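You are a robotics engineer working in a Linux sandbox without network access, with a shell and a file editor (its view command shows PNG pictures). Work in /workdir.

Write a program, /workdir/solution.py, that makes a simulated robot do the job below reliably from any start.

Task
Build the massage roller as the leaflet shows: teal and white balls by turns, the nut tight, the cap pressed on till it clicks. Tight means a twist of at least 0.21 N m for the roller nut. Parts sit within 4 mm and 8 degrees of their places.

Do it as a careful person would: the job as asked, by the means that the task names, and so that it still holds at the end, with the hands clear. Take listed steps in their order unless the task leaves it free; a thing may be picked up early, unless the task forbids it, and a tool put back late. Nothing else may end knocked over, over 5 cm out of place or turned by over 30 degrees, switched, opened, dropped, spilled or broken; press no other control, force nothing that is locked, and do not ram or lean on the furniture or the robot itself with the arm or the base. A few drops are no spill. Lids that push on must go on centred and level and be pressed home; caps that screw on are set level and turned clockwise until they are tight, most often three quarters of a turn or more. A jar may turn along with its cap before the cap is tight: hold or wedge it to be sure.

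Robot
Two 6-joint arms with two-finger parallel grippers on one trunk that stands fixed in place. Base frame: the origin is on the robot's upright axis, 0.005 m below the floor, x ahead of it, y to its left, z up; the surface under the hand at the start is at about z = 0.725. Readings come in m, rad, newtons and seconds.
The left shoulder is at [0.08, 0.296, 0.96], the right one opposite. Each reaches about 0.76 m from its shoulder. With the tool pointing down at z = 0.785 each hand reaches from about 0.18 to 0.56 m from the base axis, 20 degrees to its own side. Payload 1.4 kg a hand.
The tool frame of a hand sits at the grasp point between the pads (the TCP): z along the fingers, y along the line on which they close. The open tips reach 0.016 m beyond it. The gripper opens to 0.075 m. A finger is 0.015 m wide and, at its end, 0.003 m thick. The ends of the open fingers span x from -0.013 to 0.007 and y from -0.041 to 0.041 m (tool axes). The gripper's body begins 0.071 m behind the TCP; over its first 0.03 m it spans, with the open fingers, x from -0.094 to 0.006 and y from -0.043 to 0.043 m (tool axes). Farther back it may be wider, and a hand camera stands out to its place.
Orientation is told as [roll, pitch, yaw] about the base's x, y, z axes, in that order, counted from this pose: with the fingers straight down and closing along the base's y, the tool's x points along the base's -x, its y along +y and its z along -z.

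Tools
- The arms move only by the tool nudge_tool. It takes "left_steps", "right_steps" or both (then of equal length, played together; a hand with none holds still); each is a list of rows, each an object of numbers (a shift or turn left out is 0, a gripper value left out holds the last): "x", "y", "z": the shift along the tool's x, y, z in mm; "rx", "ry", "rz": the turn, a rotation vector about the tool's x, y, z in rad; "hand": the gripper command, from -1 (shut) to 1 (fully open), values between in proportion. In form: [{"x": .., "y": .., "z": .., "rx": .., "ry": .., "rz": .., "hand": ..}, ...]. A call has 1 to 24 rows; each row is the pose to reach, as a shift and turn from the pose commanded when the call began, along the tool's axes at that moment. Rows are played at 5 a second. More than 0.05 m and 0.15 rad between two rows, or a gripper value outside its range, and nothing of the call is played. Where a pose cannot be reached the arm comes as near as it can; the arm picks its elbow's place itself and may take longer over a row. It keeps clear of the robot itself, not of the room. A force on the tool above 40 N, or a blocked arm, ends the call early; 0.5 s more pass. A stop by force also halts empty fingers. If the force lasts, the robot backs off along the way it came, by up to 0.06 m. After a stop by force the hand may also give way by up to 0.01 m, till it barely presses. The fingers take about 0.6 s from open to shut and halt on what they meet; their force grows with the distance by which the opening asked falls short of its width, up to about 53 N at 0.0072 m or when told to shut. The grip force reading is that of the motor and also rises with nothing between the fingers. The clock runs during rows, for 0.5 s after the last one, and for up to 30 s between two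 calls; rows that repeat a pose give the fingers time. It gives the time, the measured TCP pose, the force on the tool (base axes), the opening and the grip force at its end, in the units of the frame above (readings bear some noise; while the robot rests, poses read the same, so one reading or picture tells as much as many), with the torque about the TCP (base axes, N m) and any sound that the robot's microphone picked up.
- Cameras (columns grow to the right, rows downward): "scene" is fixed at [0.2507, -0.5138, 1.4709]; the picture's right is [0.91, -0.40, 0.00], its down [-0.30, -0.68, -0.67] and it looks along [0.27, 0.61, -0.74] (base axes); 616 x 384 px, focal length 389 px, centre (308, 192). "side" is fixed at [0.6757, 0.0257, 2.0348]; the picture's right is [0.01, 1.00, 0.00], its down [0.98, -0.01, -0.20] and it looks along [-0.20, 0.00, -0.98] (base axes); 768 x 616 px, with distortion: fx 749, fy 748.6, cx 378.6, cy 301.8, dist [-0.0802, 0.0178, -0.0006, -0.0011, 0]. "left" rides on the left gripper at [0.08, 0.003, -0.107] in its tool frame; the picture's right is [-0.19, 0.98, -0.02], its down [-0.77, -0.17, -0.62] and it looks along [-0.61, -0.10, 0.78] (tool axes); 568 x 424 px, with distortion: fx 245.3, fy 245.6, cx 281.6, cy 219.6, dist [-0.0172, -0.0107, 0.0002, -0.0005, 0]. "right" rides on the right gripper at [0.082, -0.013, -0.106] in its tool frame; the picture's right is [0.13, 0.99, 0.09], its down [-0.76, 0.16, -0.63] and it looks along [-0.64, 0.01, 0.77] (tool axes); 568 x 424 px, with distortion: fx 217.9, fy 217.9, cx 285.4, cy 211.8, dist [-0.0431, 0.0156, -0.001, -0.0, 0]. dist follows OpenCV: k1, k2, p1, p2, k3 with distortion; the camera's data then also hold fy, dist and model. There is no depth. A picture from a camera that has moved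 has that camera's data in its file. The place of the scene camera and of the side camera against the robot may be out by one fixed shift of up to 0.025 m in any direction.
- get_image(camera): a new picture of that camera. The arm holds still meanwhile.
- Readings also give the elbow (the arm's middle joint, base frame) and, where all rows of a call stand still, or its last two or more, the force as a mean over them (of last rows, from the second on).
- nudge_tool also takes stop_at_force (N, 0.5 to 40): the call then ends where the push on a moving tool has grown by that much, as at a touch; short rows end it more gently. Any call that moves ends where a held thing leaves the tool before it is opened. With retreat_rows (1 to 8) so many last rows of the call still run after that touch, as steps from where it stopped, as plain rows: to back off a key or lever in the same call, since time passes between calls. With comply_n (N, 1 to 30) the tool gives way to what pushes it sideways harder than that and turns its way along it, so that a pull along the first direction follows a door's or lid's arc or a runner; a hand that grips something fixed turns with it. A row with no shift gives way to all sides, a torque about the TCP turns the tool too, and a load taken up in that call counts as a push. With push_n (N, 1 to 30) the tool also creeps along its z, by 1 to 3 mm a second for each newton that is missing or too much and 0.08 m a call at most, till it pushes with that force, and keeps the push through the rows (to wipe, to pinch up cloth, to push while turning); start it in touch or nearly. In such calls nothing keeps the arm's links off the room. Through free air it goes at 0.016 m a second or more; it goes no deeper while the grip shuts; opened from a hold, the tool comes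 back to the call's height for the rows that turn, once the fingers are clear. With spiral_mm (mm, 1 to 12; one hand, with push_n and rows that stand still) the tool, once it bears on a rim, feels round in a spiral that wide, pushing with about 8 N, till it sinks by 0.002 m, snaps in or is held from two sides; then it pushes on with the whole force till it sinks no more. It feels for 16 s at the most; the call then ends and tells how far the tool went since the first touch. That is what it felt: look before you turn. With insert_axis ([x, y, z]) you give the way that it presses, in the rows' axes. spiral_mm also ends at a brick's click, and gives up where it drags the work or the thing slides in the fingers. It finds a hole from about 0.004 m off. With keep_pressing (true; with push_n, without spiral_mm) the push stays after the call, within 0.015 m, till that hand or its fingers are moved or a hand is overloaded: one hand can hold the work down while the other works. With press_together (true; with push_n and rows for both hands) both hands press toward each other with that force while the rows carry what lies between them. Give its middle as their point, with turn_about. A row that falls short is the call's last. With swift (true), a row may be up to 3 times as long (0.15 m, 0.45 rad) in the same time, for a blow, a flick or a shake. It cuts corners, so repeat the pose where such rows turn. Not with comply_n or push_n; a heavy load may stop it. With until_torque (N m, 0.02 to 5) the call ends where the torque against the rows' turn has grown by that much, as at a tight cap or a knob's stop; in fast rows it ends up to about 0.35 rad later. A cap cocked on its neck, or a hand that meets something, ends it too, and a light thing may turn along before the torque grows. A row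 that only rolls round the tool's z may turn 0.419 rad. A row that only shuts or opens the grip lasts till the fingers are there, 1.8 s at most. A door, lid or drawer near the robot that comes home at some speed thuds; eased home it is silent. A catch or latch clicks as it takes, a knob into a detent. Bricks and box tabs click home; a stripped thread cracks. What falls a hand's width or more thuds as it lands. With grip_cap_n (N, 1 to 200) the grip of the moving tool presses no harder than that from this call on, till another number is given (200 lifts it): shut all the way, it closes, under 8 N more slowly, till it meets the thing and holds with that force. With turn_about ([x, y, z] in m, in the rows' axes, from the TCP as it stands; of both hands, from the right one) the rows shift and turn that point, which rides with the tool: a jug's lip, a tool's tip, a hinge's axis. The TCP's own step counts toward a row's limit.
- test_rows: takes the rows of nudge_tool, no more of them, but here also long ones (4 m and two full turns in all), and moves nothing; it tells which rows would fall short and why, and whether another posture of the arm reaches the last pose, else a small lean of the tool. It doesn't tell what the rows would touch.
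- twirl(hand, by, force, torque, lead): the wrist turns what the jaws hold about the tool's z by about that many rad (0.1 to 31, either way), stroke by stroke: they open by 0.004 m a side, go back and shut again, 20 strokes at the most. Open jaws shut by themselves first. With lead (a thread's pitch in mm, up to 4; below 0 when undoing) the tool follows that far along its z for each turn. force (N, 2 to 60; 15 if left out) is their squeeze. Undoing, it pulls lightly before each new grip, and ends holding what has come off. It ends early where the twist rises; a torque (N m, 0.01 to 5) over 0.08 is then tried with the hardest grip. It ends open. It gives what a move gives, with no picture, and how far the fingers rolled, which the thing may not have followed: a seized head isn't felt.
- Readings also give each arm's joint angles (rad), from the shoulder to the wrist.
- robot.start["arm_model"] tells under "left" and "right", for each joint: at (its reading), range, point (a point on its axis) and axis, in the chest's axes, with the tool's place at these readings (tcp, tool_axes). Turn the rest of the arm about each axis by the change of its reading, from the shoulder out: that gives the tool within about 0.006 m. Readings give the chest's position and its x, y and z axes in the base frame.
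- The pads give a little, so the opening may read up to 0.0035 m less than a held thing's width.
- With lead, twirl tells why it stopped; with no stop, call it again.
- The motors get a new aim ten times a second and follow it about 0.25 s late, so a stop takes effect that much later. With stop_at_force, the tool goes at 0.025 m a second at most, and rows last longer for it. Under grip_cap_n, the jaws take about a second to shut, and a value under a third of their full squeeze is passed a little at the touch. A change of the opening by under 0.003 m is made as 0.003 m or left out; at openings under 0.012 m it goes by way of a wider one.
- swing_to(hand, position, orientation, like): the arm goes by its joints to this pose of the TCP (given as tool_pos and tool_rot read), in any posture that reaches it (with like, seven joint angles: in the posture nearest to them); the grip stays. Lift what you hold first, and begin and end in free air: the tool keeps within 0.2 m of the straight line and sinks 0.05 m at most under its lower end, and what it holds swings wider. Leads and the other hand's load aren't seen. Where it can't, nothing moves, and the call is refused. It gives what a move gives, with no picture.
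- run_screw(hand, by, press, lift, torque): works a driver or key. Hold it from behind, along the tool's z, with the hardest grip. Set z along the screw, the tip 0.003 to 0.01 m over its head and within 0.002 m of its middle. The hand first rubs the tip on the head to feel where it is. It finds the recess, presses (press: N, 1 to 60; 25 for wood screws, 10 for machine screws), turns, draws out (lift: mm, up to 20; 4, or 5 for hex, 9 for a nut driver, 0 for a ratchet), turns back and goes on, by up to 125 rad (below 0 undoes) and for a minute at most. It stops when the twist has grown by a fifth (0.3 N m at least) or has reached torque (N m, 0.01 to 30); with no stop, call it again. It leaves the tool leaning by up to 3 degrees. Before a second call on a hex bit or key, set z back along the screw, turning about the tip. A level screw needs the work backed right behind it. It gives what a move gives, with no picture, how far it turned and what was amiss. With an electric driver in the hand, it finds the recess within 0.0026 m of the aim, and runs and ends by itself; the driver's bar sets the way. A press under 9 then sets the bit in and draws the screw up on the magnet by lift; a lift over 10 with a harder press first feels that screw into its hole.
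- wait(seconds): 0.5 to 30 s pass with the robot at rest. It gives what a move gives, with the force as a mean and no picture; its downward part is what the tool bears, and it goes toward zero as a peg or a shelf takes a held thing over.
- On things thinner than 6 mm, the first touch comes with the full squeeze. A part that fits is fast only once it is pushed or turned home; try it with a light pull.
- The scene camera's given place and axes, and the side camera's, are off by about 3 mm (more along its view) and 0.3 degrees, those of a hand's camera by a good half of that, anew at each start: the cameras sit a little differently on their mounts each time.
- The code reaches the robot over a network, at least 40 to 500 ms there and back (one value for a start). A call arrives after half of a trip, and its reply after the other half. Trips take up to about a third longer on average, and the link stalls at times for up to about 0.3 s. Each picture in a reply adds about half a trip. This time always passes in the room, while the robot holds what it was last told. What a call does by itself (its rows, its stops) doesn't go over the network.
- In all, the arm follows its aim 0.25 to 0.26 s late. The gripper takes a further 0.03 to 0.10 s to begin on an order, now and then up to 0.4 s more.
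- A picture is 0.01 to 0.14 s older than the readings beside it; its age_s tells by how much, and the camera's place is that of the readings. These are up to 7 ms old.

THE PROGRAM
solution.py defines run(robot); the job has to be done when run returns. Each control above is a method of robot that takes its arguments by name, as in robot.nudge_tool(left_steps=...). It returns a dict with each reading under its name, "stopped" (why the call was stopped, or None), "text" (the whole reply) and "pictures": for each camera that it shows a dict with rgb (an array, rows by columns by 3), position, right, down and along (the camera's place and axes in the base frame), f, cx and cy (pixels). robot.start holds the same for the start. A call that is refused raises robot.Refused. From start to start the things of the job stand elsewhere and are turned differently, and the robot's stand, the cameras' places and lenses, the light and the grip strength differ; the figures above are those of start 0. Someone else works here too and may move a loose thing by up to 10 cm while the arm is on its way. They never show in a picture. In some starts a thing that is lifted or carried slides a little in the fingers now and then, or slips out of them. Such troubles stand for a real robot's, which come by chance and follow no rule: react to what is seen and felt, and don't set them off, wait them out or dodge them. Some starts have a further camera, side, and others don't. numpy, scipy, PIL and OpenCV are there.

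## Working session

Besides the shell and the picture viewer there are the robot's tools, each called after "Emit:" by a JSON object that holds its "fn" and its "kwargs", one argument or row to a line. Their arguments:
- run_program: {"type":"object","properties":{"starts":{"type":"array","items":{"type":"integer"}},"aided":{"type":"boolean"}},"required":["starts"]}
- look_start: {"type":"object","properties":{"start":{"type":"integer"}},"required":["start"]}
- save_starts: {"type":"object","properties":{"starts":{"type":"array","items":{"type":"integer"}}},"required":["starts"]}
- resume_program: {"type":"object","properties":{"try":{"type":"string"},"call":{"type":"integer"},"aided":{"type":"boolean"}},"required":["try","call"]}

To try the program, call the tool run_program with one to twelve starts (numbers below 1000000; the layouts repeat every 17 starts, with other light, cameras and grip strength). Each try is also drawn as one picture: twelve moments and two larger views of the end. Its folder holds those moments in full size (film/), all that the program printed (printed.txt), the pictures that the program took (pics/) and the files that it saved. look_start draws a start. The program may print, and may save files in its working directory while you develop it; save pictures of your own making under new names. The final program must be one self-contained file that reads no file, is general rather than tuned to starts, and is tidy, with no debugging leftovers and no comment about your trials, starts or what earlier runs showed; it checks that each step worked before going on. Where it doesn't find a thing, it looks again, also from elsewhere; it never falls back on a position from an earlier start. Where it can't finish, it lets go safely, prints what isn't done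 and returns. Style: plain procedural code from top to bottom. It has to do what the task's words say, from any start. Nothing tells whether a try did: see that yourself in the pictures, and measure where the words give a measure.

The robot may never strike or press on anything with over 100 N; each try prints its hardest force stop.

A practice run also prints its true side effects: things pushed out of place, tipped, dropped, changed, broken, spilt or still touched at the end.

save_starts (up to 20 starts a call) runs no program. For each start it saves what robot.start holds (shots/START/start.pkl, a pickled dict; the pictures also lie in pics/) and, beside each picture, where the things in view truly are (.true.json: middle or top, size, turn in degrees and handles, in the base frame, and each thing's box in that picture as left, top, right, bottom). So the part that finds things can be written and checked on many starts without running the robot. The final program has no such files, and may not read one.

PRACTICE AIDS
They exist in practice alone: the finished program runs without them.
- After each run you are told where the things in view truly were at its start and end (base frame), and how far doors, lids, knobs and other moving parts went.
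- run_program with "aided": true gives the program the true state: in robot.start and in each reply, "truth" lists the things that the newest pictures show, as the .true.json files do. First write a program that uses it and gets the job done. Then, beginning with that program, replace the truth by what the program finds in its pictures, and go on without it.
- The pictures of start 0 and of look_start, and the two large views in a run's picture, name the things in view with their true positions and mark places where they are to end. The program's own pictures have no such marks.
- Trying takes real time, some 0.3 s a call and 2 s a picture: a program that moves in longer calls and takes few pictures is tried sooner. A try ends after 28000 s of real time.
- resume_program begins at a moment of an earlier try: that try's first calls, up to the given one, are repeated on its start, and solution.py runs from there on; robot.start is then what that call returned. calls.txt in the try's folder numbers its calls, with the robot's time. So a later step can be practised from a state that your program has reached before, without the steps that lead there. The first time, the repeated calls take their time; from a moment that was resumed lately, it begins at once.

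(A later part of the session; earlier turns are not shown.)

```bash
cd /workdir && cat dev/brief.sh dev/show.sh; cat src/70_skills.py
```

```text
#!/bin/bash
# brief.sh run : mishaps with their context
cd /workdir; for r in "$@"; do echo "== $r feel $(grep -c FEEL runs/$r/dev.txt) retry $(grep -c RETRY runs/$r/dev.txt) slid $(grep -c SLID runs/$r/dev.txt) mishap $(grep -c MISHAP runs/$r/dev.txt) twist $(grep -c TWIST runs/$r/dev.txt) oncap $(grep -c 'ON CAP' runs/$r/dev.txt) $(grep MARK runs/$r/dev.txt | tail -1)"
dev/show.sh $r '\]   |MARK|NUT|trimmed|SURVEY' | sed -E 's/array//g; s/[()]//g; s/ ,/,/g' | awk '/PLAN/{if(f)printf "%s",b; b="";f=0} {b=b $0 "\n"} /MISHAP|RETRY|SLID|TWIST|NOT DOWN|ON CAP|REFUSED/{f=1} /REPLY/&&!/heard: snap/{f=1} END{if(f)printf "%s",b}' | cut -c1-170; done
#!/bin/bash
# show.sh run [exclude-pattern]
grep -Ev "${2:-  trim}" /workdir/runs/$1/dev.txt | sed -E 's/np.float64//g; s/([0-9]\.[0-9]{2})[0-9]+/\1/g; s/ +/ /g'


# ---------------------------------------------------------------- taking a part and setting it down

def holding(arm):
    """Whether the fingers stand as far apart as the part is wide that they should hold."""
    return arm["held"] is not None and -5 < arm["gap"] - GRIPS[arm["held"]["kind"]][1] < 1.5


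def let_go(arm, spare=6):
    """Opens the fingers a little and draws the hand straight up."""
    if arm["press"]:
        press(arm, 0)
    set_gap(arm, max(arm["gap"] + 1.5, 10) + spare)
    arm["held"] = None
    lift(arm, np.clip(195 - tool_now(arm)[2, 3], 40, 110))


def pick_up(cell, way):
    """Takes a loose part, looking at it anew on the way down; False if it isn't there or isn't held."""
    arm, part = way["arm"], way["part"]
    kind, others, T = part["kind"], everything_but(cell, part), way["tool"] @ way["grip"]
    if not travel(cell, arm, reach(arm, shifted(way["tool"], 50 * UP), 0.02), GRIPS[kind][1] + SPARE_GAP):
        return False
    for height in (50, 28, 0):
        views = [look(cell, arm)]
        seen, support = fit_shape(views, SHAPES[kind], T, shifts(1.5, 1.5, 0.4), others)
        note('pick', height, support, seen[:3, 3] - T[:3, 3], views[0]['score'], has_colour(views, kind, seen))
        if support < (0.33 if height and kind != "rod" else 0.2):
            lift(arm, 60 - height)
            return False
        T = seen
        goal = T @ inverse(way["grip"])
        if height == 50:
            slide(arm, shifted(goal, 28 * UP), 8)
        elif height == 28:
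            trim(arm, 0 * UP, goal[:3, 3], 2.5)
            slide(arm, goal, 8)
            trim(arm, 0 * UP, goal[:3, 3], 1.5)
    set_gap(arm, 0)
    arm["held"] = {"kind": kind, "grip": inverse(tool_now(arm)) @ T}
    note('gap', arm['gap'], arm['held']['grip'][:3, 3] - way['grip'][:3, 3])
    arm["held"]["grip"][1, 3] -= apply(arm["held"]["grip"], GRIPS[kind][0] * UP)[1]
    if not holding(arm):
        let_go(arm)
        return False
    cell["loose"] = [other for other in cell["loose"] if other is not part]
    lift(arm, 70)
    return holding(arm)


def see_held(cell, arm, views):
    """Measures how the part sits in the fingers, where it may have slid; False if it doesn't show."""
    tool, held = tool_now(arm), arm["held"]
    shape, guess = SHAPES[held["kind"]], tool @ held["grip"]
    lean = {"rod": 0.04, "disc": 0.12, "washer": 0.12, "nut": 0.12}.get(held["kind"], 0)    # the others' doesn't show
    firm = np.vstack([shifts(1.2, 1.2, 1.0), tilts(min(lean, 0.02)), turn(UP, 0.03)])
    swing = np.r_[np.cross(tool[:3, 1], -GRIPS[held["kind"]][0] * guess[:3, 2]), tool[:3, 1]]
    slid = np.vstack([shifts(3, 0.7, 3) @ np.kron(np.eye(2), tool[:3, :3].T), lean * swing])
    T, support = fit_shape(views, shape, guess, firm, cell["fitted"])
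    other, better = fit_shape(views, shape, fit_shape(views, shape, guess, slid, cell["fitted"])[0], firm, cell["fitted"])
    note('  held', support, difference(guess, T) * (1, 1, 1, 1e3, 1e3, 1e3), 'wide', better - support, (difference(T, other) * (1, 1, 1, 1e3, 1e3, 1e3)).round(), [int(v['score']) for v in views])
    if better > support + 0.07:
        note('SLID', better, support, difference(held['grip'], inverse(tool) @ other))
        T, support = other, better
    if support > 0.25:
        held["grip"] = inverse(tool) @ T
    put('held', (held['kind'], tool, guess, T))
    return support > 0.25


def tool_for(arm, T):
    """The tool pose that brings the held part to T."""
    return T @ inverse(arm["held"]["grip"])


def set_down(cell, arm, rest=None):
    """Sets the held part down at rest, or else on a free spot, and lets go of it."""
    kind, grip = arm["held"]["kind"], arm["held"]["grip"]
    if rest is None:
        spheres, random = obstacles(cell, arm), np.random.default_rng(cell["surveys"])
        ways = [way_to_set_down(arm, kind, grip, spheres, random) for _ in range(800)]
        rest = min(filter(None, ways), key=lambda way: way["cost"], default={}).get("rest")
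    note('SET DOWN', rest is not None and rest[:3, 2:].T.ravel())
    if rest is None or not travel(cell, arm, reach(arm, shifted(tool_for(arm, rest), 35 * UP), 0.01)):
        return False
    see_held(cell, arm, [look(cell, arm)])
    slide(arm, shifted(tool_for(arm, rest), 4 * UP), 6)
    sink(arm, arm["held"]["grip"][:3, 3], rest[2, 3] - 0.3, 1)
    let_go(arm, 10)
    return True


# ---------------------------------------------------------------- fitting a part

# Where a part is aimed, try after try, along the hand's heading and across it. Most aims fall short,
# since a part that bears on a rim creeps ahead as the wrist gives way.
AIMS = vec((-0.3, 0, 0), (-2.2, 0, 0), (-1.2, 1.8, 0), (-1.2, -1.8, 0), (1.4, 0, 0), (-4.2, 0, 0), (-0.8, 0, 0))


def look_with_both(cell):
    return [look(cell, arm) for arm in cell["arms"]]


def lower_end(arm):
    return apply(arm["held"]["grip"], bottom(arm["held"]["kind"]) * UP)


def end_now(arm):
    return apply(tool_now(arm), lower_end(arm))


def see_mouth(cell, views, seat):
    """Where a part enters its seat: the top of a hole, of a rod, which may lean, or of the post."""
    find_base(cell, views)
    host, mouth = cell["fitted"][0], vec(*seat["place"][:2], seat["mouth"])
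    freedom = np.vstack([shifts(0.5, 0.5, 0.3), tilts(0.004)])
    if "ball" in seat["kind"]:
        top = apply(host["T"], mouth)
        host = min((part for part in cell["fitted"] if part["kind"] == "rod"), key=lambda rod: norm(rod["T"][:3, 3] - top))
        mouth, freedom = 53 * UP, vec((0.9, 0, 0, 0, 0.02, 0), (0, 0.9, 0, -0.02, 0, 0), (0, 0, 0.4, 0, 0, 0))
    others = [part for part in cell["fitted"] if part is not host] + held_parts(cell)
    return apply(fit_shape(views, SHAPES[host["kind"]], host["T"], freedom, others)[0], mouth)


def line_up(cell, arm, seat, aim):
    """Brings the held part's lower end over the seat, as both cameras see it; returns the mouth, or None."""
    tolerance = 1.3 if seat["kind"] == "rod" else 0.6
    for _ in range(3):
        views = look_with_both(cell)
        if not see_held(cell, arm, views):
            return None
        mouth = see_mouth(cell, views, seat)
        before = end_now(arm)
        trim(arm, lower_end(arm), mouth + aim, tolerance, True)
        note('trimmed by', end_now(arm) - before, 'over', before[2] - mouth[2], 'mouth', mouth)
        if norm(end_now(arm) - before) < 2.5 * tolerance:
            break
    return mouth


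def sink_in(arm, level):
    """Lowers the held part's end to this level, feeling for the hole if it comes to bear on its rim."""
    if sink(arm, lower_end(arm), level, 2):
        return True
    note('FEEL', end_now(arm))
    return feel_round(arm, lower_end(arm), 1.5, 4) and sink(arm, lower_end(arm), level, 3)


def enter(cell, way):
    """Starts the held part on its seat: into its hole, or over its rod or the post."""
    arm, seat = way["arm"], way["seat"]
    watcher, entry = arm["other"], seat["mouth"] - bottom(seat["kind"]) - seat["place"][2]
    if not travel(cell, arm, reach(arm, tool_for(arm, over_seat(cell, way, entry + 25)), 0.01)):
        return False
    travel(cell, watcher, watch_posture(cell, watcher, over_seat(cell, way, seat["mouth"] - seat["place"][2])[:3, 3]), 75)
    arm["clicked"] = False
    for aim in AIMS @ rot(-way["heading"] * UP):
        views = look_with_both(cell)
        if not (holding(arm) and see_held(cell, arm, views) and find_base(cell, views)):
            return False
        slide(arm, tool_for(arm, over_seat(cell, way, entry + 7)), 5)
        mouth = line_up(cell, arm, seat, aim)
        sunk = mouth is not None and sink_in(arm, mouth[2] - 6.5)
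        if arm["clicked"]:      # it is fast: lifting it now would lift the base
            return True
        if sunk and holding(arm):
            see_held(cell, arm, look_with_both(cell))
            miss = (end_now(arm) - over_seat(cell, way, 0)[:3, 3]) * (1, 1, 0)
            note('entered', end_now(arm) - mouth)
            if norm(miss) < (8 if "ball" in seat["kind"] else 6) and end_now(arm)[2] < mouth[2] - 4:
                beyond_play = unit(miss) * max(norm(miss) - 3.5, 0)
                arm["held"]["grip"] = shifted(arm["held"]["grip"], -beyond_play @ tool_now(arm)[:3, :3])
                return True
        note('RETRY', end_now(arm), mouth)
        lift(arm, seat["mouth"] + 22 - end_now(arm)[2])
    return False


def over_seat(cell, way, height):
    """The pose of a part that is this high over its seat."""
    return cell["fitted"][0]["T"] @ pose(rot((way["heading"] - way["yaw"]) * UP), way["seat"]["place"] + height * UP)


def lower(cell, way):
    """Guides a part that has entered down to its seat; a ball slides the last of the way by itself."""
    arm, kind = way["arm"], way["seat"]["kind"]
    level = way["seat"]["place"][2] + bottom(kind) + (way["drop"] if "ball" in kind else 0)
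    if end_now(arm)[2] > level + 12:
        slide(arm, tool_for(arm, over_seat(cell, way, 17 if kind == "disc" else way["drop"] + 2)), 6, free=False)
    for twist in (0.06, -0.06, 0.12, -0.12, 0.18, -0.18, 0) if kind == "disc" else ():
        if sink(arm, lower_end(arm), level + 3, 3):
            break
        note('TWIST', twist)
        slide(arm, tool_for(arm, changed(over_seat(cell, way, 6), turn(UP, twist)[0])), 3, free=False)
    sink(arm, lower_end(arm), level + 1.5, 3)


def press_till_click(arm):
    """Presses harder and harder, rocking a little toward the end, and listens for the cap's click."""
    for force in range(5, 33, 3):
        if arm["clicked"] or not press(arm, force) or force > 24 and not feel_round(arm, FINGERTIPS, 1, 3):
            break
        note('  press', force, spot_slopes(arm, FINGERTIPS)[0], arm['reply'][arm['hand'] + '_force'], arm['gap'])
    press(arm, 0)
    return arm["clicked"]


def sits(cell, views, way):
    """Whether the pictures show the part on its seat."""
    find_base(cell, views)
    kind, seated = way["seat"]["kind"], over_seat(cell, way, 0)
    T, support = fit_shape(views, SHAPES[kind], seated, shifts(1.2, 1.2, 1.2), cell["fitted"])
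    note('SITS', kind, support, T[:3, 3] - seated[:3, 3])
    return support > (0.35 if kind == "rod" else 0.43) and norm(T[:3, 3] - seated[:3, 3]) < 4


def fit_part(cell, way):
    """Takes a part to its seat and lets go of it there; True if it is then seen to sit."""
    arm, kind = way["arm"], way["seat"]["kind"]
    if not (pick_up(cell, way) and enter(cell, way)):
        return False
    lower(cell, way)
    clicked = kind == "cap" and press_till_click(arm)
    let_go(arm)
    if not (sits(cell, look_with_both(cell), way) or sits(cell, survey(cell), way)):
        return False
    cell["fitted"].append({"kind": kind, "T": over_seat(cell, way, 0), "clicked": clicked})
    return True


# ---------------------------------------------------------------- tightening the nut

TIGHT = 0.4             # N m beyond the twist of the nut running free; 0.21 are asked for
HOLD_DOWN = 16          # N with which the hand presses on the nut, so that the base doesn't turn along


def round_post(arm, nut, pitch, start, end, step):
    """The postures that take a hand, with its fingers about the nut, from one heading to another."""
    headings = np.linspace(start, end, int(abs(end - start) / step) + 2)[1:]
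    path = [reach(arm, grip_pose(nut, tilted(heading, pitch)), 0.01) for heading in headings]
    return [q for q in path if q is not None]


def heading_of(arm):
    x, y = tool_now(arm)[:2, 1]
    return np.arctan2(-x, y)


def see_nut(cell, drop):
    """Measures the nut's place on the post, where it should have come down by drop."""
    views = look_with_both(cell)
    find_base(cell, views)
    *others, nut = cell["fitted"]
    guess = shifted(nut["T"], -min(drop, nut["T"][2, 3] - NUT_DOWN) * UP)
    T, support = fit_shape(views, SHAPES["nut"], guess, shifts(0.5, 0.5, 0.7), others)
    note('NUT', T[:3, 3], support)
    nut["T"][2, 3] = T[2, 3]
    return nut


def stroke(arm, nut, strokes, twists):
    """Grips the nut and turns it clockwise a little at a time; returns how far the twist has risen."""
    set_gap(arm, 0)
    arm["held"] = {"kind": "nut", "grip": inverse(tool_now(arm)) @ nut["T"]}
    heading, risen = heading_of(arm), 0.0
    going = holding(arm) and press(arm, HOLD_DOWN)
    while going and heading > strokes["to"] + 0.05 and risen < TIGHT:
        snug = len(twists) > 5 and twists[-1] - np.median(twists) > 0.1
        end = max(heading - (0.1 if snug else 0.4), strokes["to"])
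        path = round_post(arm, nut, strokes["pitch"], heading, end, 0.04 if snug else 0.11)
        going, heading = bool(path) and follow(arm, path, 1, free=False), end
        twists.append(arm["reply"][arm["hand"] + "_moment"][2])
        risen = twists[-1] - np.median(twists)
        note('  turn', round(heading_of(arm), 2), twists[-1], arm['reply'][arm['hand'] + '_force'], (tool_now(arm) @ arm['held']['grip'])[:3, 3] - nut['T'][:3, 3], arm['gap'])
        going = going and not (snug and min(twists[-4:]) > np.median(twists) + 0.1 and twists[-1] < twists[-4] + 0.1)
    press(arm, 0)
    set_gap(arm, GRIPS["nut"][1] + SPARE_GAP)
    arm["held"] = None
    return risen


def tighten_nut(cell):
    """Runs the nut down stroke by stroke; True once it is tight and is seen to lie on the washer."""
    park(cell)
    nut = cell["fitted"][-1]
    strokes = plan_strokes(cell, nut)
    if strokes is None:
        return False
    arm, pitch, twists, turned = strokes["arm"], strokes["pitch"], [], 0.0
    note('STROKES', arm['hand'], pitch, strokes['from'], strokes['to'])
    watcher, middle = arm["other"], tilted((strokes["from"] + strokes["to"]) / 2, pitch)
    if not travel(cell, arm, reach(arm, shifted(grip_pose(nut, middle), 40 * UP), 0.01), GRIPS["nut"][1] + SPARE_GAP):
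        return False
    sweep = round_post(arm, nut, pitch, strokes["from"] + 0.3, strokes["to"], 0.3)
    travel(cell, watcher, watch_posture(cell, watcher, nut["T"][:3, 3] + 3 * UP, sweep), 75)
    look(cell, arm)
    slide(arm, grip_pose(nut, middle), 8)
    tight = False
    while not tight and len(twists) < 220:
        heading = heading_of(arm)
        back = np.pi / 4 * np.floor((strokes["from"] + 0.15 - heading) / (np.pi / 4))
        path = round_post(arm, nut, pitch, heading, heading + back, 0.12)
        if not (path and follow(arm, path)):
            break
        nut, count = see_nut(cell, THREAD_PITCH * turned / (2 * np.pi)), len(twists)
        trim(arm, 0 * UP, grip_pose(nut, tool_now(arm)[:3, :3])[:3, 3], 1.2)
        mark(cell, 'stroke')
        tight = stroke(arm, nut, strokes, twists) >= TIGHT
        turned = heading + back - heading_of(arm)
        if len(twists) == count:
            break
    lift(arm, 45)
    return tight and see_nut(cell, THREAD_PITCH * turned / (2 * np.pi))["T"][2, 3] < NUT_DOWN + 1.5


# ---------------------------------------------------------------- pressing the cap on

def press_cap(cell):
    """Sets the shut fingertips on the middle of the cap and presses it home; True if it clicks."""
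    park(cell)
    top, options = apply(cell["fitted"][-1]["T"], 8 * UP), []
    for arm, pitch, heading in itertools.product(cell["arms"], (0.3, 0.45, 0.6, 0.75, 0.9), HEADINGS):
        R = tilted(heading, pitch)
        q = reach(arm, pose(R, top + 25 * UP - R @ FINGERTIPS))
        room = 0 if q is None else clearance(arm, q, 1, obstacles(cell, arm))
        options += [(unease(arm, q, room) + pitch, arm, q, R)] if room > 10 else []
    _, arm, above, R = min(options, key=lambda option: option[0], default=(0, arm, None, None))
    for _ in range(4):
        if not travel(cell, arm, above, 0):
            break
        find_base(cell, [look(cell, arm)])
        top = apply(cell["fitted"][-1]["T"], 8 * UP)
        slide(arm, pose(R, top + 8 * UP - R @ FINGERTIPS), 5)
        look(cell, arm)
        trim(arm, FINGERTIPS, top, 0.8, True)
        arm["clicked"] = False
        bears = not sink(arm, FINGERTIPS, top[2] - 7, 2)
        note('ON CAP', arm['hand'], np.arccos(-R[2, 2]), bears, spot_slopes(arm, FINGERTIPS)[0] - top)
        if bears and norm((apply(tool_now(arm), FINGERTIPS) - top)[:2]) < 2.5:
            press_till_click(arm)
        lift(arm, 25)
        if arm["clicked"]:
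            return True
    return False


# ---------------------------------------------------------------- the job

def free_hands(cell):
    """Sets down whatever a hand still holds."""
    for arm in cell["arms"]:
        if arm["held"] and arm["gap"] > 3:
            travel(cell, arm["other"], posture(arm["other"], HOME))
            if not set_down(cell, arm):
                let_go(arm)
        arm["held"] = None


def fill_seats(cell, seats):
    """Fits a part to each of these seats; after any mishap it looks the board over again."""
    seats, mishaps = list(seats), 0
    while seats and mishaps < 12:
        park(cell)
        cell['seats'] = seats; mark(cell, 'part')
        way = plan(cell, seats) or plan_relay(cell, seats)
        note('PLAN', way and (way['arm']['hand'], way['part']['kind'], way['part']['T'][:3, 3], way['part']['T'][2, 2], way['seat']['place'] if 'seat' in way else way['rest'][:3, 2:].T.ravel(), vec(way['pitch'], way['yaw'], way.get('heading', 9), way.get('drop', 0), way['cost'])))
        if way and "seat" in way and fit_part(cell, way):
            seats = [seat for seat in seats if seat is not way["seat"]]
            continue
        if way and "rest" in way and pick_up(cell, way):
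            set_down(cell, way["arm"], way["rest"])
        note('MISHAP')
        mishaps += 1
        cell["failed"] += [way["tool"]] if way else []
        cell["doubted"] += [part["T"][:3, 3] for part in ([way["part"]] if way else needed_for(cell, seats))]
        free_hands(cell)
        survey(cell)
    return not seats


def build(cell, undone):
    """Goes through the leaflet's steps, striking each off the list as it is done."""
    if not find_board(cell):
        return
    survey(cell)
    for name in list(undone):
        cell['undone'] = undone
        if not fill_seats(cell, STEPS[name]):
            return
        if name == "the nut" and not tighten_nut(cell):
            return
        if name == "the cap" and not (cell["fitted"][-1]["clicked"] or press_cap(cell)):
            return
        undone.remove(name)


def run(robot):
    left, right = make_arm(robot, "left"), make_arm(robot, "right")
    left["other"], right["other"] = right, left
    cell = {"robot": robot, "arms": [left, right], "surveys": 0, "failed": [], "doubted": [],
            "fitted": [{"kind": "base", "T": np.eye(4)}], "loose": []}
    undone = list(STEPS)
    build(cell, undone)
    free_hands(cell)
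    park(cell)
    print("Not done: " + ", ".join(undone) + "." if undone else "The massage roller is built.")
```

```bash
cd /workdir && cat src/00_head.py src/40_arms.py src/45_look.py src/47_space.py src/50_motion.py
```

```text
"""Builds the massage roller: four rods, three layers of balls, top disc, washer, nut and cap.

Lengths are in mm and angles in rad. Places are told in the frame of the kit's board: the origin
lies on the board's top under the centre post, x points away from the robot, y to its left, z up.
The cameras are located against the board in every picture; that also calibrates the arms, whose
own readings are some degrees out. One hand fits a part while the other watches from the side.
"""
import itertools

import cv2
import numpy as np
from scipy.spatial import ConvexHull
from scipy.spatial.distance import cdist
from scipy.spatial.transform import Rotation

# ---------------------------------------------------------------- the kit's dimensions

UP = np.array([0.0, 0.0, 1.0])
BOARD_LEVEL = 733.0                 # rough height in the base frame; the cameras find the true one
BOARD = (-165.0, 145.0, 250.0)      # near edge, far edge, half width
MAT = (-235.0, 155.0, 310.0)
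MAT_Z, TABLE_Z = -6.8, -8.0
LETTERING_X = -157.0                # the line of print on the board
PEGS = np.array([(x, y, 5.8) for y in (-225, -165, -105, 105, 165, 225) for x in (-110, -48, 14.7)
                 if y < 0 or x < 0])
SOCKETS = np.array([(100.0, y, 23.2) for y in (90, 135, 180, 225)])
FOOT_HALF, FOOT_TOP = 54.2, 10.1    # the square foot of the roller's base
DRUM_RADIUS, DRUM_TOP = 39.3, 28.2  # the round part with the rods' holes
SHOULDER_Z, POST_TOP = 110.4, 166.3
HOLES = 20.7 * np.array([(1, -1, 0), (1, 1, 0), (-1, -1, 0), (-1, 1, 0)])

# Each shape is made of solids round its z axis (radius, from z, to z) and has further rims (x, y, z, radius).
# A cone is told as steps, which hide what lies behind them but show no edges.
BALL = {"solids": [(14.9, -13.9, 13.4)], "rims": [(0, 0, -13.9, 4.5), (0, 0, 13.4, 4.5)], "sphere": True}
SHAPES = {
    "base": {"solids": [(DRUM_RADIUS, FOOT_TOP, DRUM_TOP), (6.1, DRUM_TOP, SHOULDER_Z), (3.8, SHOULDER_Z, POST_TOP)],
             "rims": [(x, y, DRUM_TOP, 4.4) for x, y, _ in HOLES], "foot": True},
    "rod": {"solids": [(3.9, -53.0, 53.0)], "rims": []},
    "teal ball": BALL,
    "white ball": BALL,
    "disc": {"solids": [(39.3, -14.5, -6.2), (11.8, -6.2, 6.2)],
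             "rims": [(x, y, -6.2, 5.6) for x, y, _ in HOLES] + [(0, 0, 6.2, 4.7)]},
    "washer": {"solids": [(10.6, -3.9, 3.9)], "rims": [(0, 0, -3.9, 4.4), (0, 0, 3.9, 4.4)]},
    "nut": {"solids": [(9.0, -10.7, -4.5), (14.7, -4.5, 4.5)], "rims": [(0, 0, -10.7, 4.1), (0, 0, 4.5, 4.1)]},
    "cap": {"solids": [(8.3, -8.0, 5.1)], "rims": [(0, 0, -8.0, 4.2), (0, 0, 8.3, 4.9)],
            "cone": [(7.4, 5.1, 6.0), (6.1, 5.1, 7.2), (4.9, 5.1, 8.3)]},
}
# How many there are of each part, and its colour against the board's, with the leeway:
# the logarithms of its brightness, of red over green and of green over blue.
KIT = {
    "disc": (1, (0.6, 0, 0), (0.7, 0.25, 0.25)),
    "teal ball": (6, (0, -1.0, 0.1), (0.7, 0.6, 0.35)),
    "white ball": (6, (0.8, 0, 0.05), (0.55, 0.25, 0.25)),
    "cap": (1, (0, 0.68, 0.85), (0.9, 0.36, 0.7)),
    "washer": (1, (0.2, 0.2, 0.7), (0.9, 0.18, 0.45)),
    "nut": (1, (-0.5, 0, 0), (0.8, 0.25, 0.25)),
    "rod": (4, (0, 0.05, 0.1), (0.9, 0.3, 0.4)),
}
WEIGHTS = {"rod": 0.5, "disc": 1.2}     # N; the other parts are light

# The leaflet's steps. A seat tells the kind of part, its place on the base and the height at which it enters.
STEPS = {"the rods": [{"kind": "rod", "place": hole + 66 * UP, "mouth": DRUM_TOP} for hole in HOLES]}
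STEPS.update({f"layer {layer} of the balls": [
    {"kind": "teal ball" if (x * y < 0) == (layer != 2) else "white ball",
     "place": np.array([x, y, 14.8 + 27.3 * layer]), "mouth": 119.0} for x, y, _ in HOLES] for layer in (1, 2, 3)})
STEPS.update({"the " + kind: [{"kind": kind, "place": height * UP, "mouth": POST_TOP}]
              for kind, height in (("disc", 125.0), ("washer", 135.0), ("nut", 156.8), ("cap", 165.3))})
NUT_DOWN, THREAD_PITCH = 149.7, 1.25    # the nut's height once it is screwed down


# ---------------------------------------------------------------- where the hands truly are

# How far each of an arm's errors may go: its base and its camera (shift, turn), then for each
# joint the offset, the sag per N m and the play.
ERROR_SPREAD = np.r_[np.repeat([15, 0.01, 0.1], [3, 2, 1]), np.repeat([0.7, 0.002], 3),
                     np.repeat([0.05, 0.005, 0.002], 6)]
READING_SPREAD = np.repeat([0.1, 8e-4, 8e-4], [3, 3, 6])


def make_arm(robot, hand):
    start, side = robot.start, 1 if hand == "left" else -1
    model = start["arm_model"][hand]
    picture = start["pictures"].get(hand) or robot.get_image(camera=hand)["pictures"][hand]
    arm = {"robot": robot, "hand": hand, "side": side, "range": np.array(model["range"])[JOINTS].T,
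           "shoulder": 1000 * np.array(start["chest position"]) + (60, 300 * side, 0),
           "axes": np.eye(3)[[2, 1, 1, 1, 0, 2]] * (-side, 1, -side),
           "mount": inverse(read_pose(start, hand)) @ make_view(picture)["read"],
           "base": pose(np.eye(3), -BOARD_LEVEL * UP),
           "errors": np.zeros(30), "sightings": [], "offset": np.zeros(6),
           "aim": np.array(model["at"])[JOINTS], "held": None, "press": 0.0, "clicked": False,
           "drag": vec((0, 2, 5, 0, 0, 0), (0, -2, -5, 0, 0, 0)) / 1000}
    take_reading(arm, start)
    return arm


def take_reading(arm, reply):
    hand = arm["hand"]
    q = np.array(reply[hand + "_joint angles"])[JOINTS]
    T, axes, points = chain(arm, q)
    miss = np.r_[difference(T, read_pose(reply, hand)), np.zeros(6)]
    J = np.vstack([jacobian(axes, points, T[:3, 3]), np.eye(6)])
    arm["q"] = q + np.linalg.lstsq(J / READING_SPREAD[:, None], miss / READING_SPREAD, rcond=None)[0]
    arm["gap"], arm["reply"] = 1000 * reply[hand + "_finger_gap"], reply


def joint_loads(arm, q, strain):
    return np.array([np.ones(6), weight_torques(arm, q), np.tanh(strain / 0.003)])


def true_chain(arm, q, loads=None):
    """Tool pose, joint axes and joint points that truly go with these readings (board frame)."""
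    loads = joint_loads(arm, q, np.zeros(6)) if loads is None else loads
    base = changed(arm["base"], arm["errors"][:6])
    T, axes, points = chain(arm, q + (arm["errors"][12:].reshape(3, 6) * loads).sum(0))
    return base @ T, axes @ base[:3, :3].T, apply(base, points)


def tool_at(arm, q):
    return changed(true_chain(arm, q)[0], arm["offset"])


def tool_now(arm):
    return tool_at(arm, arm["q"])


def held_parts(cell):
    return [{"kind": arm["held"]["kind"], "T": tool_now(arm) @ arm["held"]["grip"]}
            for arm in cell["arms"] if arm["held"]]


def camera_mount(arm):
    return changed(arm["mount"], arm["errors"][6:12])


def calibrate(arm, view):
    """Adds a located picture to the arm's sightings and fits the arm's errors to them all."""
    q = arm["q"]
    spread = 4 * np.linalg.inv(view["certainty"]) + np.diag(np.repeat([0.4, 0.0012], 3) ** 2)
    others = [s for s in arm["sightings"] if norm(s[0] - q) > 0.12]
    latest = (q, joint_loads(arm, q, q - arm["aim"]), view["T"], np.linalg.inv(spread))
    arm["sightings"] = others[:8] + others[8:][-30:] + [latest]
    for _ in range(3 if len(others) < 6 else 1):
        H, g = np.diag(ERROR_SPREAD ** -2.0), -arm["errors"] / ERROR_SPREAD ** 2
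        for q, loads, seen, weight in arm["sightings"]:
            tool, axes, points = true_chain(arm, q, loads)
            camera = tool @ camera_mount(arm)
            by_base = np.eye(6)
            by_base[:3, 3:] = np.cross(np.eye(3), camera[:3, 3] - arm["base"][:3, 3]).T
            by_joint = jacobian(axes, points, camera[:3, 3])
            J = np.hstack([by_base, np.kron(np.eye(2), tool[:3, :3])] + [by_joint * load for load in loads])
            H, g = H + J.T @ weight @ J, g + J.T @ weight @ difference(camera, seen)
        arm["errors"] = arm["errors"] + np.linalg.solve(H, g)


def reach(arm, goal, spare=0.06):
    """The joint readings at which the tool truly has the goal pose; None if it is out of reach."""
    true = joints_for(arm, inverse(changed(arm["base"], arm["errors"][:6])) @ changed(goal, -arm["offset"]), spare)
    if true is None:
        return None
    q = true - arm["errors"][12:18]
    q = q - arm["errors"][18:24] * weight_torques(arm, q)
    return q if ((q > arm["range"][0] + spare) & (q < arm["range"][1] - spare)).all() else None


# ---------------------------------------------------------------- looking

def mask_arms(cell, view, T):
    """Marks the pixels that the arms cover for a camera at T."""
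    cube = vec(*itertools.product((-1, 1), repeat=3))
    view["free"][:] = 1
    for arm in cell["arms"]:
        tool, points = tool_now(arm), true_chain(arm, arm["q"])[2]
        own = view["camera"] == arm["hand"]
        tool = T @ inverse(camera_mount(arm)) if own else tool
        bodies = [apply(tool, corners) for corners in hand_corners(arm["gap"])]
        if not own:
            bodies.append(apply(tool @ arm["mount"], 18 * cube - 10 * UP))
            bodies += [np.vstack([a + 32 * cube, b + 32 * cube]) for a, b in zip(points[1:], points[2:])]
        for body in bodies:
            body = np.linspace(body[:, None], body, 4).reshape(-1, 3)
            body = body[unit(apply(inverse(T), body))[:, 2] > 0.3]
            if len(body) > 2:
                cv2.fillConvexPoly(view["free"], cv2.convexHull(np.int32(project(view, body, T).round())), 0)
    view["free"] = cv2.erode(view["free"], np.ones((5, 5)))


def take_picture(cell, camera):
    return dict(make_view(cell["robot"].get_image(camera=camera)["pictures"][camera]), camera=camera)


def locate(view, guess, new):
    """The view with the pose at which the board shows its camera; the guess is rough while the arm is new."""
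    spots = bright_spots(view)
    if new:
        return best_of([track_board(view, spots, guess, (8, 8, 5, 3, 2))] + search_board(view, spots))
    near = track_board(view, spots, guess, (4, 3, 2), 0.2)
    starts = [*circle(0, guess[:3, 2], 3, 4), *circle(0, guess[:3, 2], 10, 10)] if near["score"] < 130 else []
    return best_of([near] + [track_board(view, spots, guess, (8, 8, 5, 3, 2), 0.2, start) for start in starts])


def look(cell, arm):
    """A picture from a hand's camera with its true pose, which corrects where the hand is taken to be."""
    view, new = take_picture(cell, arm["hand"]), len(arm["sightings"]) < 5
    guess = tool_now(arm) @ camera_mount(arm)
    mask_arms(cell, view, guess)
    view = locate(view, guess, new)
    if view["score"] > (130 if new else 50):
        if not arm["sightings"]:
            board = view["read"] @ inverse(view["T"])
            arm["base"] = inverse(pose(rot(rotvec(board[:3, :3]) * UP), board[:3, 3]))
        calibrate(arm, view)
        arm["offset"] = np.zeros(6)
    elif new:
        return None
    guess, certainty = tool_now(arm) @ camera_mount(arm), view["certainty"] / 4 * (view["score"] > 30)
    trust = np.diag(np.repeat([1.2, 0.003], 3) ** -2.0)
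    view["T"] = changed(guess, np.linalg.solve(certainty + trust, certainty @ difference(guess, view["T"])))
    arm["offset"] = difference(true_chain(arm, arm["q"])[0], view["T"] @ inverse(camera_mount(arm)))
    return view


def look_from_above(cell):
    """A picture from the scene camera with its true pose; None if too little of the board shows."""
    view = take_picture(cell, "scene")
    guesses = [cell["scene"]] if "scene" in cell else [
        changed(arm["base"], arm["errors"][:6]) @ view["read"] for arm in cell["arms"]]
    mask_arms(cell, view, guesses[0])
    spots = bright_spots(view)
    view = best_of([track_board(view, spots, guess, (12, 12, 8, 8, 5, 3, 2)[-3 * len(guesses) - 1:]) for guess in guesses])
    if view["score"] < 250:
        return None
    cell["scene"] = view["T"]
    mask_arms(cell, view, view["T"])
    return view


# ---------------------------------------------------------------- keeping clear

FIXTURES = np.vstack([np.c_[PEGS - 3 * UP, np.full(len(PEGS), 4.5)], np.c_[SOCKETS - 7 * UP, np.full(4, 9.5)],
                      [(x, y, FOOT_TOP - 5, 5.5) for x in range(-50, 51, 10) for y in range(-50, 51, 10)
                       if np.hypot(x, y) > DRUM_RADIUS]])
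BODY_EDGE = (150, 945)      # x and z of the upper front edge of the robot's body, in the base frame
# Spheres round a hand, in tool axes: good enough for the other arm to keep away from.
HAND_BEADS = vec(*[(x, side * y, z, radius) for side in (-1, 1) for x, y, z, radius in (
    (0, 12, 0, 18), (0, 36, 0, 18), (-14, 30, -32, 32), (-18, 30, -72, 38), (-68, 22, -86, 36), (-44, 0, -125, 44))])


def link_beads(arm, q):
    """Spheres round an arm's links, its camera and the camera's stalk."""
    T, _, points = true_chain(arm, q)
    joints = np.c_[points[1:], (55, 52, 45, 44, 44)]
    stalk = np.linspace((*apply(T @ arm["mount"], -12 * UP), 21), (*apply(T, -100 * UP), 12), 6)
    return np.vstack([np.linspace(a, b, count) for a, b, count in zip(joints, joints[1:], (5, 8, 3, 2))] + [stalk])


def arm_beads(arm, q):
    return np.vstack([link_beads(arm, q), np.c_[apply(true_chain(arm, q)[0], HAND_BEADS[:, :3]), HAND_BEADS[:, 3]]])


def everything_but(cell, part):
    return [other for other in cell["fitted"] + cell["loose"] if other is not part]


def obstacles(cell, arm, without=None, berth=30):
    """Spheres round everything that this arm has to keep off; the other arm gets a wide berth."""
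    other = arm["other"]
    return np.vstack([FIXTURES, arm_beads(other, other["q"]) + (0, 0, 0, berth)]
                     + [beads_at(part["kind"], part["T"]) for part in everything_but(cell, without)])


def hand_spacing(T, gap, spheres):
    """The least gap between a hand at T and these spheres."""
    p = apply(inverse(T), spheres[:, :3])
    near = norm(p - (-35, 0, -65)) < spheres[:, 3] + 135
    p, radii = p[near], spheres[near, 3]
    mirrored = np.c_[p[:, 0], np.abs(p[:, 1]) - gap / 2, p[:, 2]]
    return min(((points @ planes[:, :3].T + planes[:, 3]).max(1) - radii).min(initial=40)
               for points, bodies in ((mirrored, FINGER), (p, PALM)) for _, planes in bodies)


def elbow_room(points, radii):
    """How far spheres stay from the leaflet behind the board and, if they can, from the mat's sides."""
    x, y, z = points.T
    beside = np.max([MAT[2] + 25 - np.abs(y), z - 80, -50 - x], 0) - radii
    return np.minimum(BOARD[1] + 15 + z / 4 - x - radii, beside.clip(2)).min()


def body_room(arm, q):
    """How far the hand and its camera stay from the robot's body, beyond the berth that the robot keeps."""
    T = forward(arm, q)
    points = apply(T, np.vstack([arm["mount"][:3, 3], HAND_BEADS[:, :3]]))
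    return (norm((points[:, ::2] - BODY_EDGE).clip(0)) - np.r_[25, HAND_BEADS[:, 3]] - 28).min()


def clearance(arm, q, gap, spheres, held=None):
    """How far an arm, and what it carries, stays from everything; the fingertips may near the ground."""
    T, bodies = true_chain(arm, q)[0], link_beads(arm, q)
    if held:
        bodies = np.vstack([bodies, beads_at(held["kind"], T @ held["grip"])])
    corners = np.vstack(hand_corners(gap))
    off_ground = np.vstack([bodies, np.pad(apply(T, corners[corners[:, 2] < -20]), ((0, 0), (0, 1)), constant_values=4)])
    return min(hand_spacing(T, gap, spheres), spacing(bodies, spheres), body_room(arm, q),
               (off_ground[:, 2] - off_ground[:, 3] - ground_level(off_ground)).min(),
               elbow_room(bodies[:, :3], bodies[:, 3]), elbow_room(apply(T, corners), 0))


# ---------------------------------------------------------------- moving

def hold_here(arm):
    """Makes the place where the arm has come to rest its aim."""
    hand, reply = arm["hand"], arm["reply"]
    arm["aim"], arm["press"] = arm["q"], 0.0
    T = forward(arm, arm["aim"])
    try:
        take_reading(arm, arm["robot"].swing_to(
            hand=hand, position=(T[:3, 3] / 1000).tolist(), like=list(reply[hand + "_joint angles"]),
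            orientation=Rotation.from_matrix(T[:3, :3] @ FINGERS_DOWN).as_euler("xyz").tolist()))
    except arm["robot"].Refused:
        pass


def send(arm, targets, gap=None, **options):
    """Plays joint aims as rows; False if the call was stopped or fell short."""
    aims = []
    for before, q in zip([arm["aim"]] + targets, targets):
        change = difference(forward(arm, before), forward(arm, q))
        aims += list(np.linspace(before, q, int(max(norm(change[:3]) / 46, norm(change[3:]) / 0.14)) + 2)[1:])
    for first in range(0, len(aims), 24):
        batch, origin = aims[first:first + 24], inverse(forward(arm, arm["aim"]))
        changes = [difference(np.eye(4), origin @ forward(arm, q)).tolist() for q in batch]
        rows = [dict(zip(("x", "y", "z", "rx", "ry", "rz"), change)) for change in changes]
        if gap is not None:
            rows[0]["hand"] = float(gap) / 37.5 - 1
        reply = arm["robot"].nudge_tool(**{arm["hand"] + "_steps": rows}, **options)
        take_reading(arm, reply)
        arm["aim"] = batch[-1]
        arm["clicked"] |= "snap" in reply["text"] or "click" in reply["text"]
        if reply["stopped"] or "out of reach" in reply["text"]:
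            take_reading(arm["other"], reply)
            hold_here(arm)
            hold_here(arm["other"])
            return False
    return True


def lead(arm, q, way):
    """How far each joint's aim has to run ahead to move it that way, against friction, load and press."""
    T, axes, points = chain(arm, q)
    weight = WEIGHTS.get(arm["held"]["kind"], 0.15) if arm["held"] else 0
    spot = apply(T, arm["held"]["grip"][:3, 3] if arm["held"] else FINGERTIPS)
    load = (weight - arm["press"]) * jacobian(axes, points, spot)[2]
    friction = FRICTION[0] + FRICTION[1] * np.abs(weight_torques(arm, q) - load / 1000)
    return way * (friction + np.where(way < 0, *arm["drag"])) + load / STIFFNESS


def follow(arm, path, rest=3, gap=None, free=True, **options):
    """Runs the joints along a path. From a path through free air, it learns their friction."""
    ways = np.clip(np.diff([arm["q"]] + path, axis=0) * len(path) / 0.001, -1, 1)
    aims = [q + lead(arm, q, way) for q, way in zip(path, ways)]
    lately = path[-1] - ([arm["q"]] + path)[-6:][0]
    arrived = send(arm, aims + aims[-1:] * rest, gap, **options)
    if arrived and free and rest >= 3:
        for j in np.nonzero((lately * ways[-1] > 0.02) & (np.abs(ways[-1]) == 1))[0]:
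            arm["drag"][int(ways[-1, j] > 0), j] += 0.3 * np.clip((path[-1] - arm["q"])[j] * ways[-1, j], -0.008, 0.008)
    return arrived


def eased(count):
    """Shares of a way that takes count full steps, with shorter steps at both ends."""
    steps = np.r_[0.5, np.ones(max(int(count), 0)), 0.5, 0.15]
    return np.cumsum(steps) / steps.sum()


def joint_path(arm, q0, q1):
    change = difference(forward(arm, q0), forward(arm, q1))
    count = max(norm(change[:3]) / 32, norm(change[3:]) / 0.11, np.abs(q1 - q0).max() / 0.14)
    return [q0 + share * (q1 - q0) for share in eased(count)]


def bent_path(start, end, bend, shares):
    return start + np.outer(shares, end - start) + np.outer(np.sin(np.pi * shares), bend)


def room_along(arm, path, gaps, spheres, enough):
    """How much more room a fine path leaves than it must, or any figure under enough if it leaves less.

    Near its ends it may be as narrow as it is there. On the way the fingers go from one gap to the other.
    """
    corners = np.array([apply(forward(arm, q), [(60, 0, 60), (90, 0, -110), (-90, 0, -90)]) for q in path[::10]])
    gone = np.interp(range(len(path)), range(0, len(path), 10), np.r_[0, norm(np.diff(corners, axis=0)).max(1).cumsum()])
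    first, last = (clearance(arm, q, gap, spheres, arm["held"]) for q, gap in ((path[0], max(gaps)), (path[-1], gaps[1])))
    needed = np.minimum(first + 0.12 * gone, max(last, -1) + 0.12 * (gone[-1] - gone)).clip(None, 12) - 3
    spare, k = 15, 0
    while k < len(path) and spare >= enough:
        room = clearance(arm, path[k], max(gaps) if gone[k] < min(200, gone[-1] / 2) else gaps[1], spheres, arm["held"])
        spare = min(spare, (room - needed[k]) * np.interp(min(gone[k], gone[-1] - gone[k]), (0, 120), (5, 1)))
        k = max(k + 1, np.searchsorted(gone, gone[k] + np.clip(0.6 * room, 6, 24)))
    return spare


def travel(cell, arm, q, gap=None):
    """Takes an arm through free air to these joint angles, bending its path round what is in the way."""
    if q is None:
        return False
    spheres, start, random = obstacles(cell, arm, berth=12), arm["q"], np.random.default_rng(0)
    best, choice = -8, None
    for size in np.linspace(0, 0.7, 150):
        bend = size * random.normal((0, -0.5, 0, 0.3, 0, 0), (0.5, 0.8, 0.8, 0.6, 0.3, 0))
        path = bent_path(start, q, bend, np.linspace(0, 1, 201))
        if ((path > arm["range"][0]) & (path < arm["range"][1]))[10:].all():
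            enough = max(best + 10 * size, 0)
            spare = room_along(arm, path, (arm["gap"], arm["gap"] if gap is None else gap), spheres, enough)
            if spare > enough:
                best, choice = spare - 10 * size, bend
        if best + 10 * size > 13:
            break
    note('  travel', arm['hand'], round(best, 1), round(size, 2))
    if choice is None:
        return False
    middle, arm["offset"] = (start + q) / 2 + choice, np.zeros(6)
    shares = eased(2 * max(len(joint_path(arm, middle, end)) - 2.5 for end in (start, q)))
    return follow(arm, list(bent_path(start, q, choice, shares)), 4, gap)


def slide(arm, goal, step=12, **options):
    """Moves the tool to the goal on a straight line, by so many mm a row."""
    start = tool_now(arm)
    change = difference(start, goal)
    path = [reach(arm, changed(start, share * change), 0.01)
            for share in eased(max(norm(change[:3]), 150 * norm(change[3:])) / step)]
    return all(q is not None for q in path) and follow(arm, path, **options)


def nudge_joints(arm, change, rest=3, **options):
    """Turns some joints by a little and lets the others rest in their friction."""
    way = np.sign(change)
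    at_ease = arm["q"] + lead(arm, arm["q"], 0 * way)
    needed, strain = arm["q"] + lead(arm, arm["q"], way) - at_ease, arm["aim"] - at_ease
    aim = at_ease + np.where(strain * way > 0.8 * needed * way, strain, needed) * np.abs(way)
    return send(arm, [aim + share * change for share in [0.5] + [1] * (rest + 1)], **options)


def spot_slopes(arm, spot):
    """Where a spot that rides with the tool is, and how each joint shifts it."""
    place, (_, axes, points) = apply(tool_now(arm), spot), true_chain(arm, arm["q"])
    return place, jacobian(axes, points, place)[:3]


def trim(arm, spot, target, tolerance, on_arc=False):
    """Brings a spot that rides with the tool over the target, by the wrist, which moves most finely.

    With on_arc it ends where lowering the shoulder alone will take it to the target.
    """
    for _ in range(5):
        place, J = spot_slopes(arm, spot)
        down = J[:, 1] / J[2, 1] if on_arc else UP
        level = (np.eye(3) - np.outer(down, UP))[:2]
        miss, wrist = level @ (target - place), level @ J[:, 3:5]
        note('  trim', miss, (arm['aim'] - arm['q']) * 1e3)
        if norm(miss) < tolerance:
            return True
        change = np.linalg.lstsq(wrist, miss, rcond=0.1)[0]
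        change *= np.abs(change) * norm(wrist.T) > 0.5 * tolerance
        if not nudge_joints(arm, np.r_[0, 0, 0, change.clip(-0.04, 0.04), 0]):
            break
    return False


def set_gap(arm, gap):
    """Opens or shuts the fingers with the arm at ease."""
    return nudge_joints(arm, np.zeros(6), 1, gap=gap)


def lift(arm, by):
    """Raises the tool by so much, or as far as it goes."""
    for height in np.linspace(by, 5, 10):
        goal = shifted(tool_now(arm), height * UP)
        if reach(arm, goal, 0.015) is not None:
            return slide(arm, goal)
    return False


def push_of(arm):
    """Roughly how hard the shoulder presses the tool down, beyond its friction, in N."""
    strain = arm["aim"] - arm["q"] - lead(arm, arm["q"], np.ones(6))
    return strain[1] * STIFFNESS[1] / -spot_slopes(arm, 0 * UP)[1][2, 1]


def sink(arm, spot, level, force):
    """Lowers a spot to this level by the shoulder, the other joints giving way; False if it bears on something."""
    for _ in range(20):
        place, J = spot_slopes(arm, spot)
        note('  sink', place, round(push_of(arm), 1), ((arm['aim'] - arm['q']) * 1e3).round())
        if place[2] < level + 0.7:
            return True
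        step = np.clip(place[2] - level, 2.5, 5)
        if push_of(arm) > force or not nudge_joints(arm, vec(0, -step / J[2, 1], 0, 0, 0, 0), 1):
            break
    return False


def feel_round(arm, spot, smallest, largest):
    """Circles a spot that bears on a rim ever more widely, by the wrist, so that it can drop in."""
    angles = np.arange(1, 17) * np.pi / 4
    sways = np.linspace(smallest, largest, 16)[:, None] * np.c_[np.cos(angles), np.sin(angles)]
    turns = np.pad(sways @ np.linalg.pinv(spot_slopes(arm, spot)[1][:2, 3:5], 0.2).T, ((0, 0), (3, 1)))
    ways = np.sign(np.diff(turns, axis=0, prepend=0))
    return send(arm, list(arm["aim"] + turns + ways * FRICTION[0]) + [arm["aim"]] * 2)


def press(arm, force):
    """Makes the arm bear straight down with this force from now on, by what it holds or by its fingertips."""
    before = lead(arm, arm["q"], np.zeros(6))
    rows, arm["press"] = int(abs(force - arm["press"]) / 3) + 2, force
    aim = arm["aim"] + lead(arm, arm["q"], np.zeros(6)) - before
    return send(arm, list(np.linspace(arm["aim"], aim, rows)[1:]) + [aim])
```

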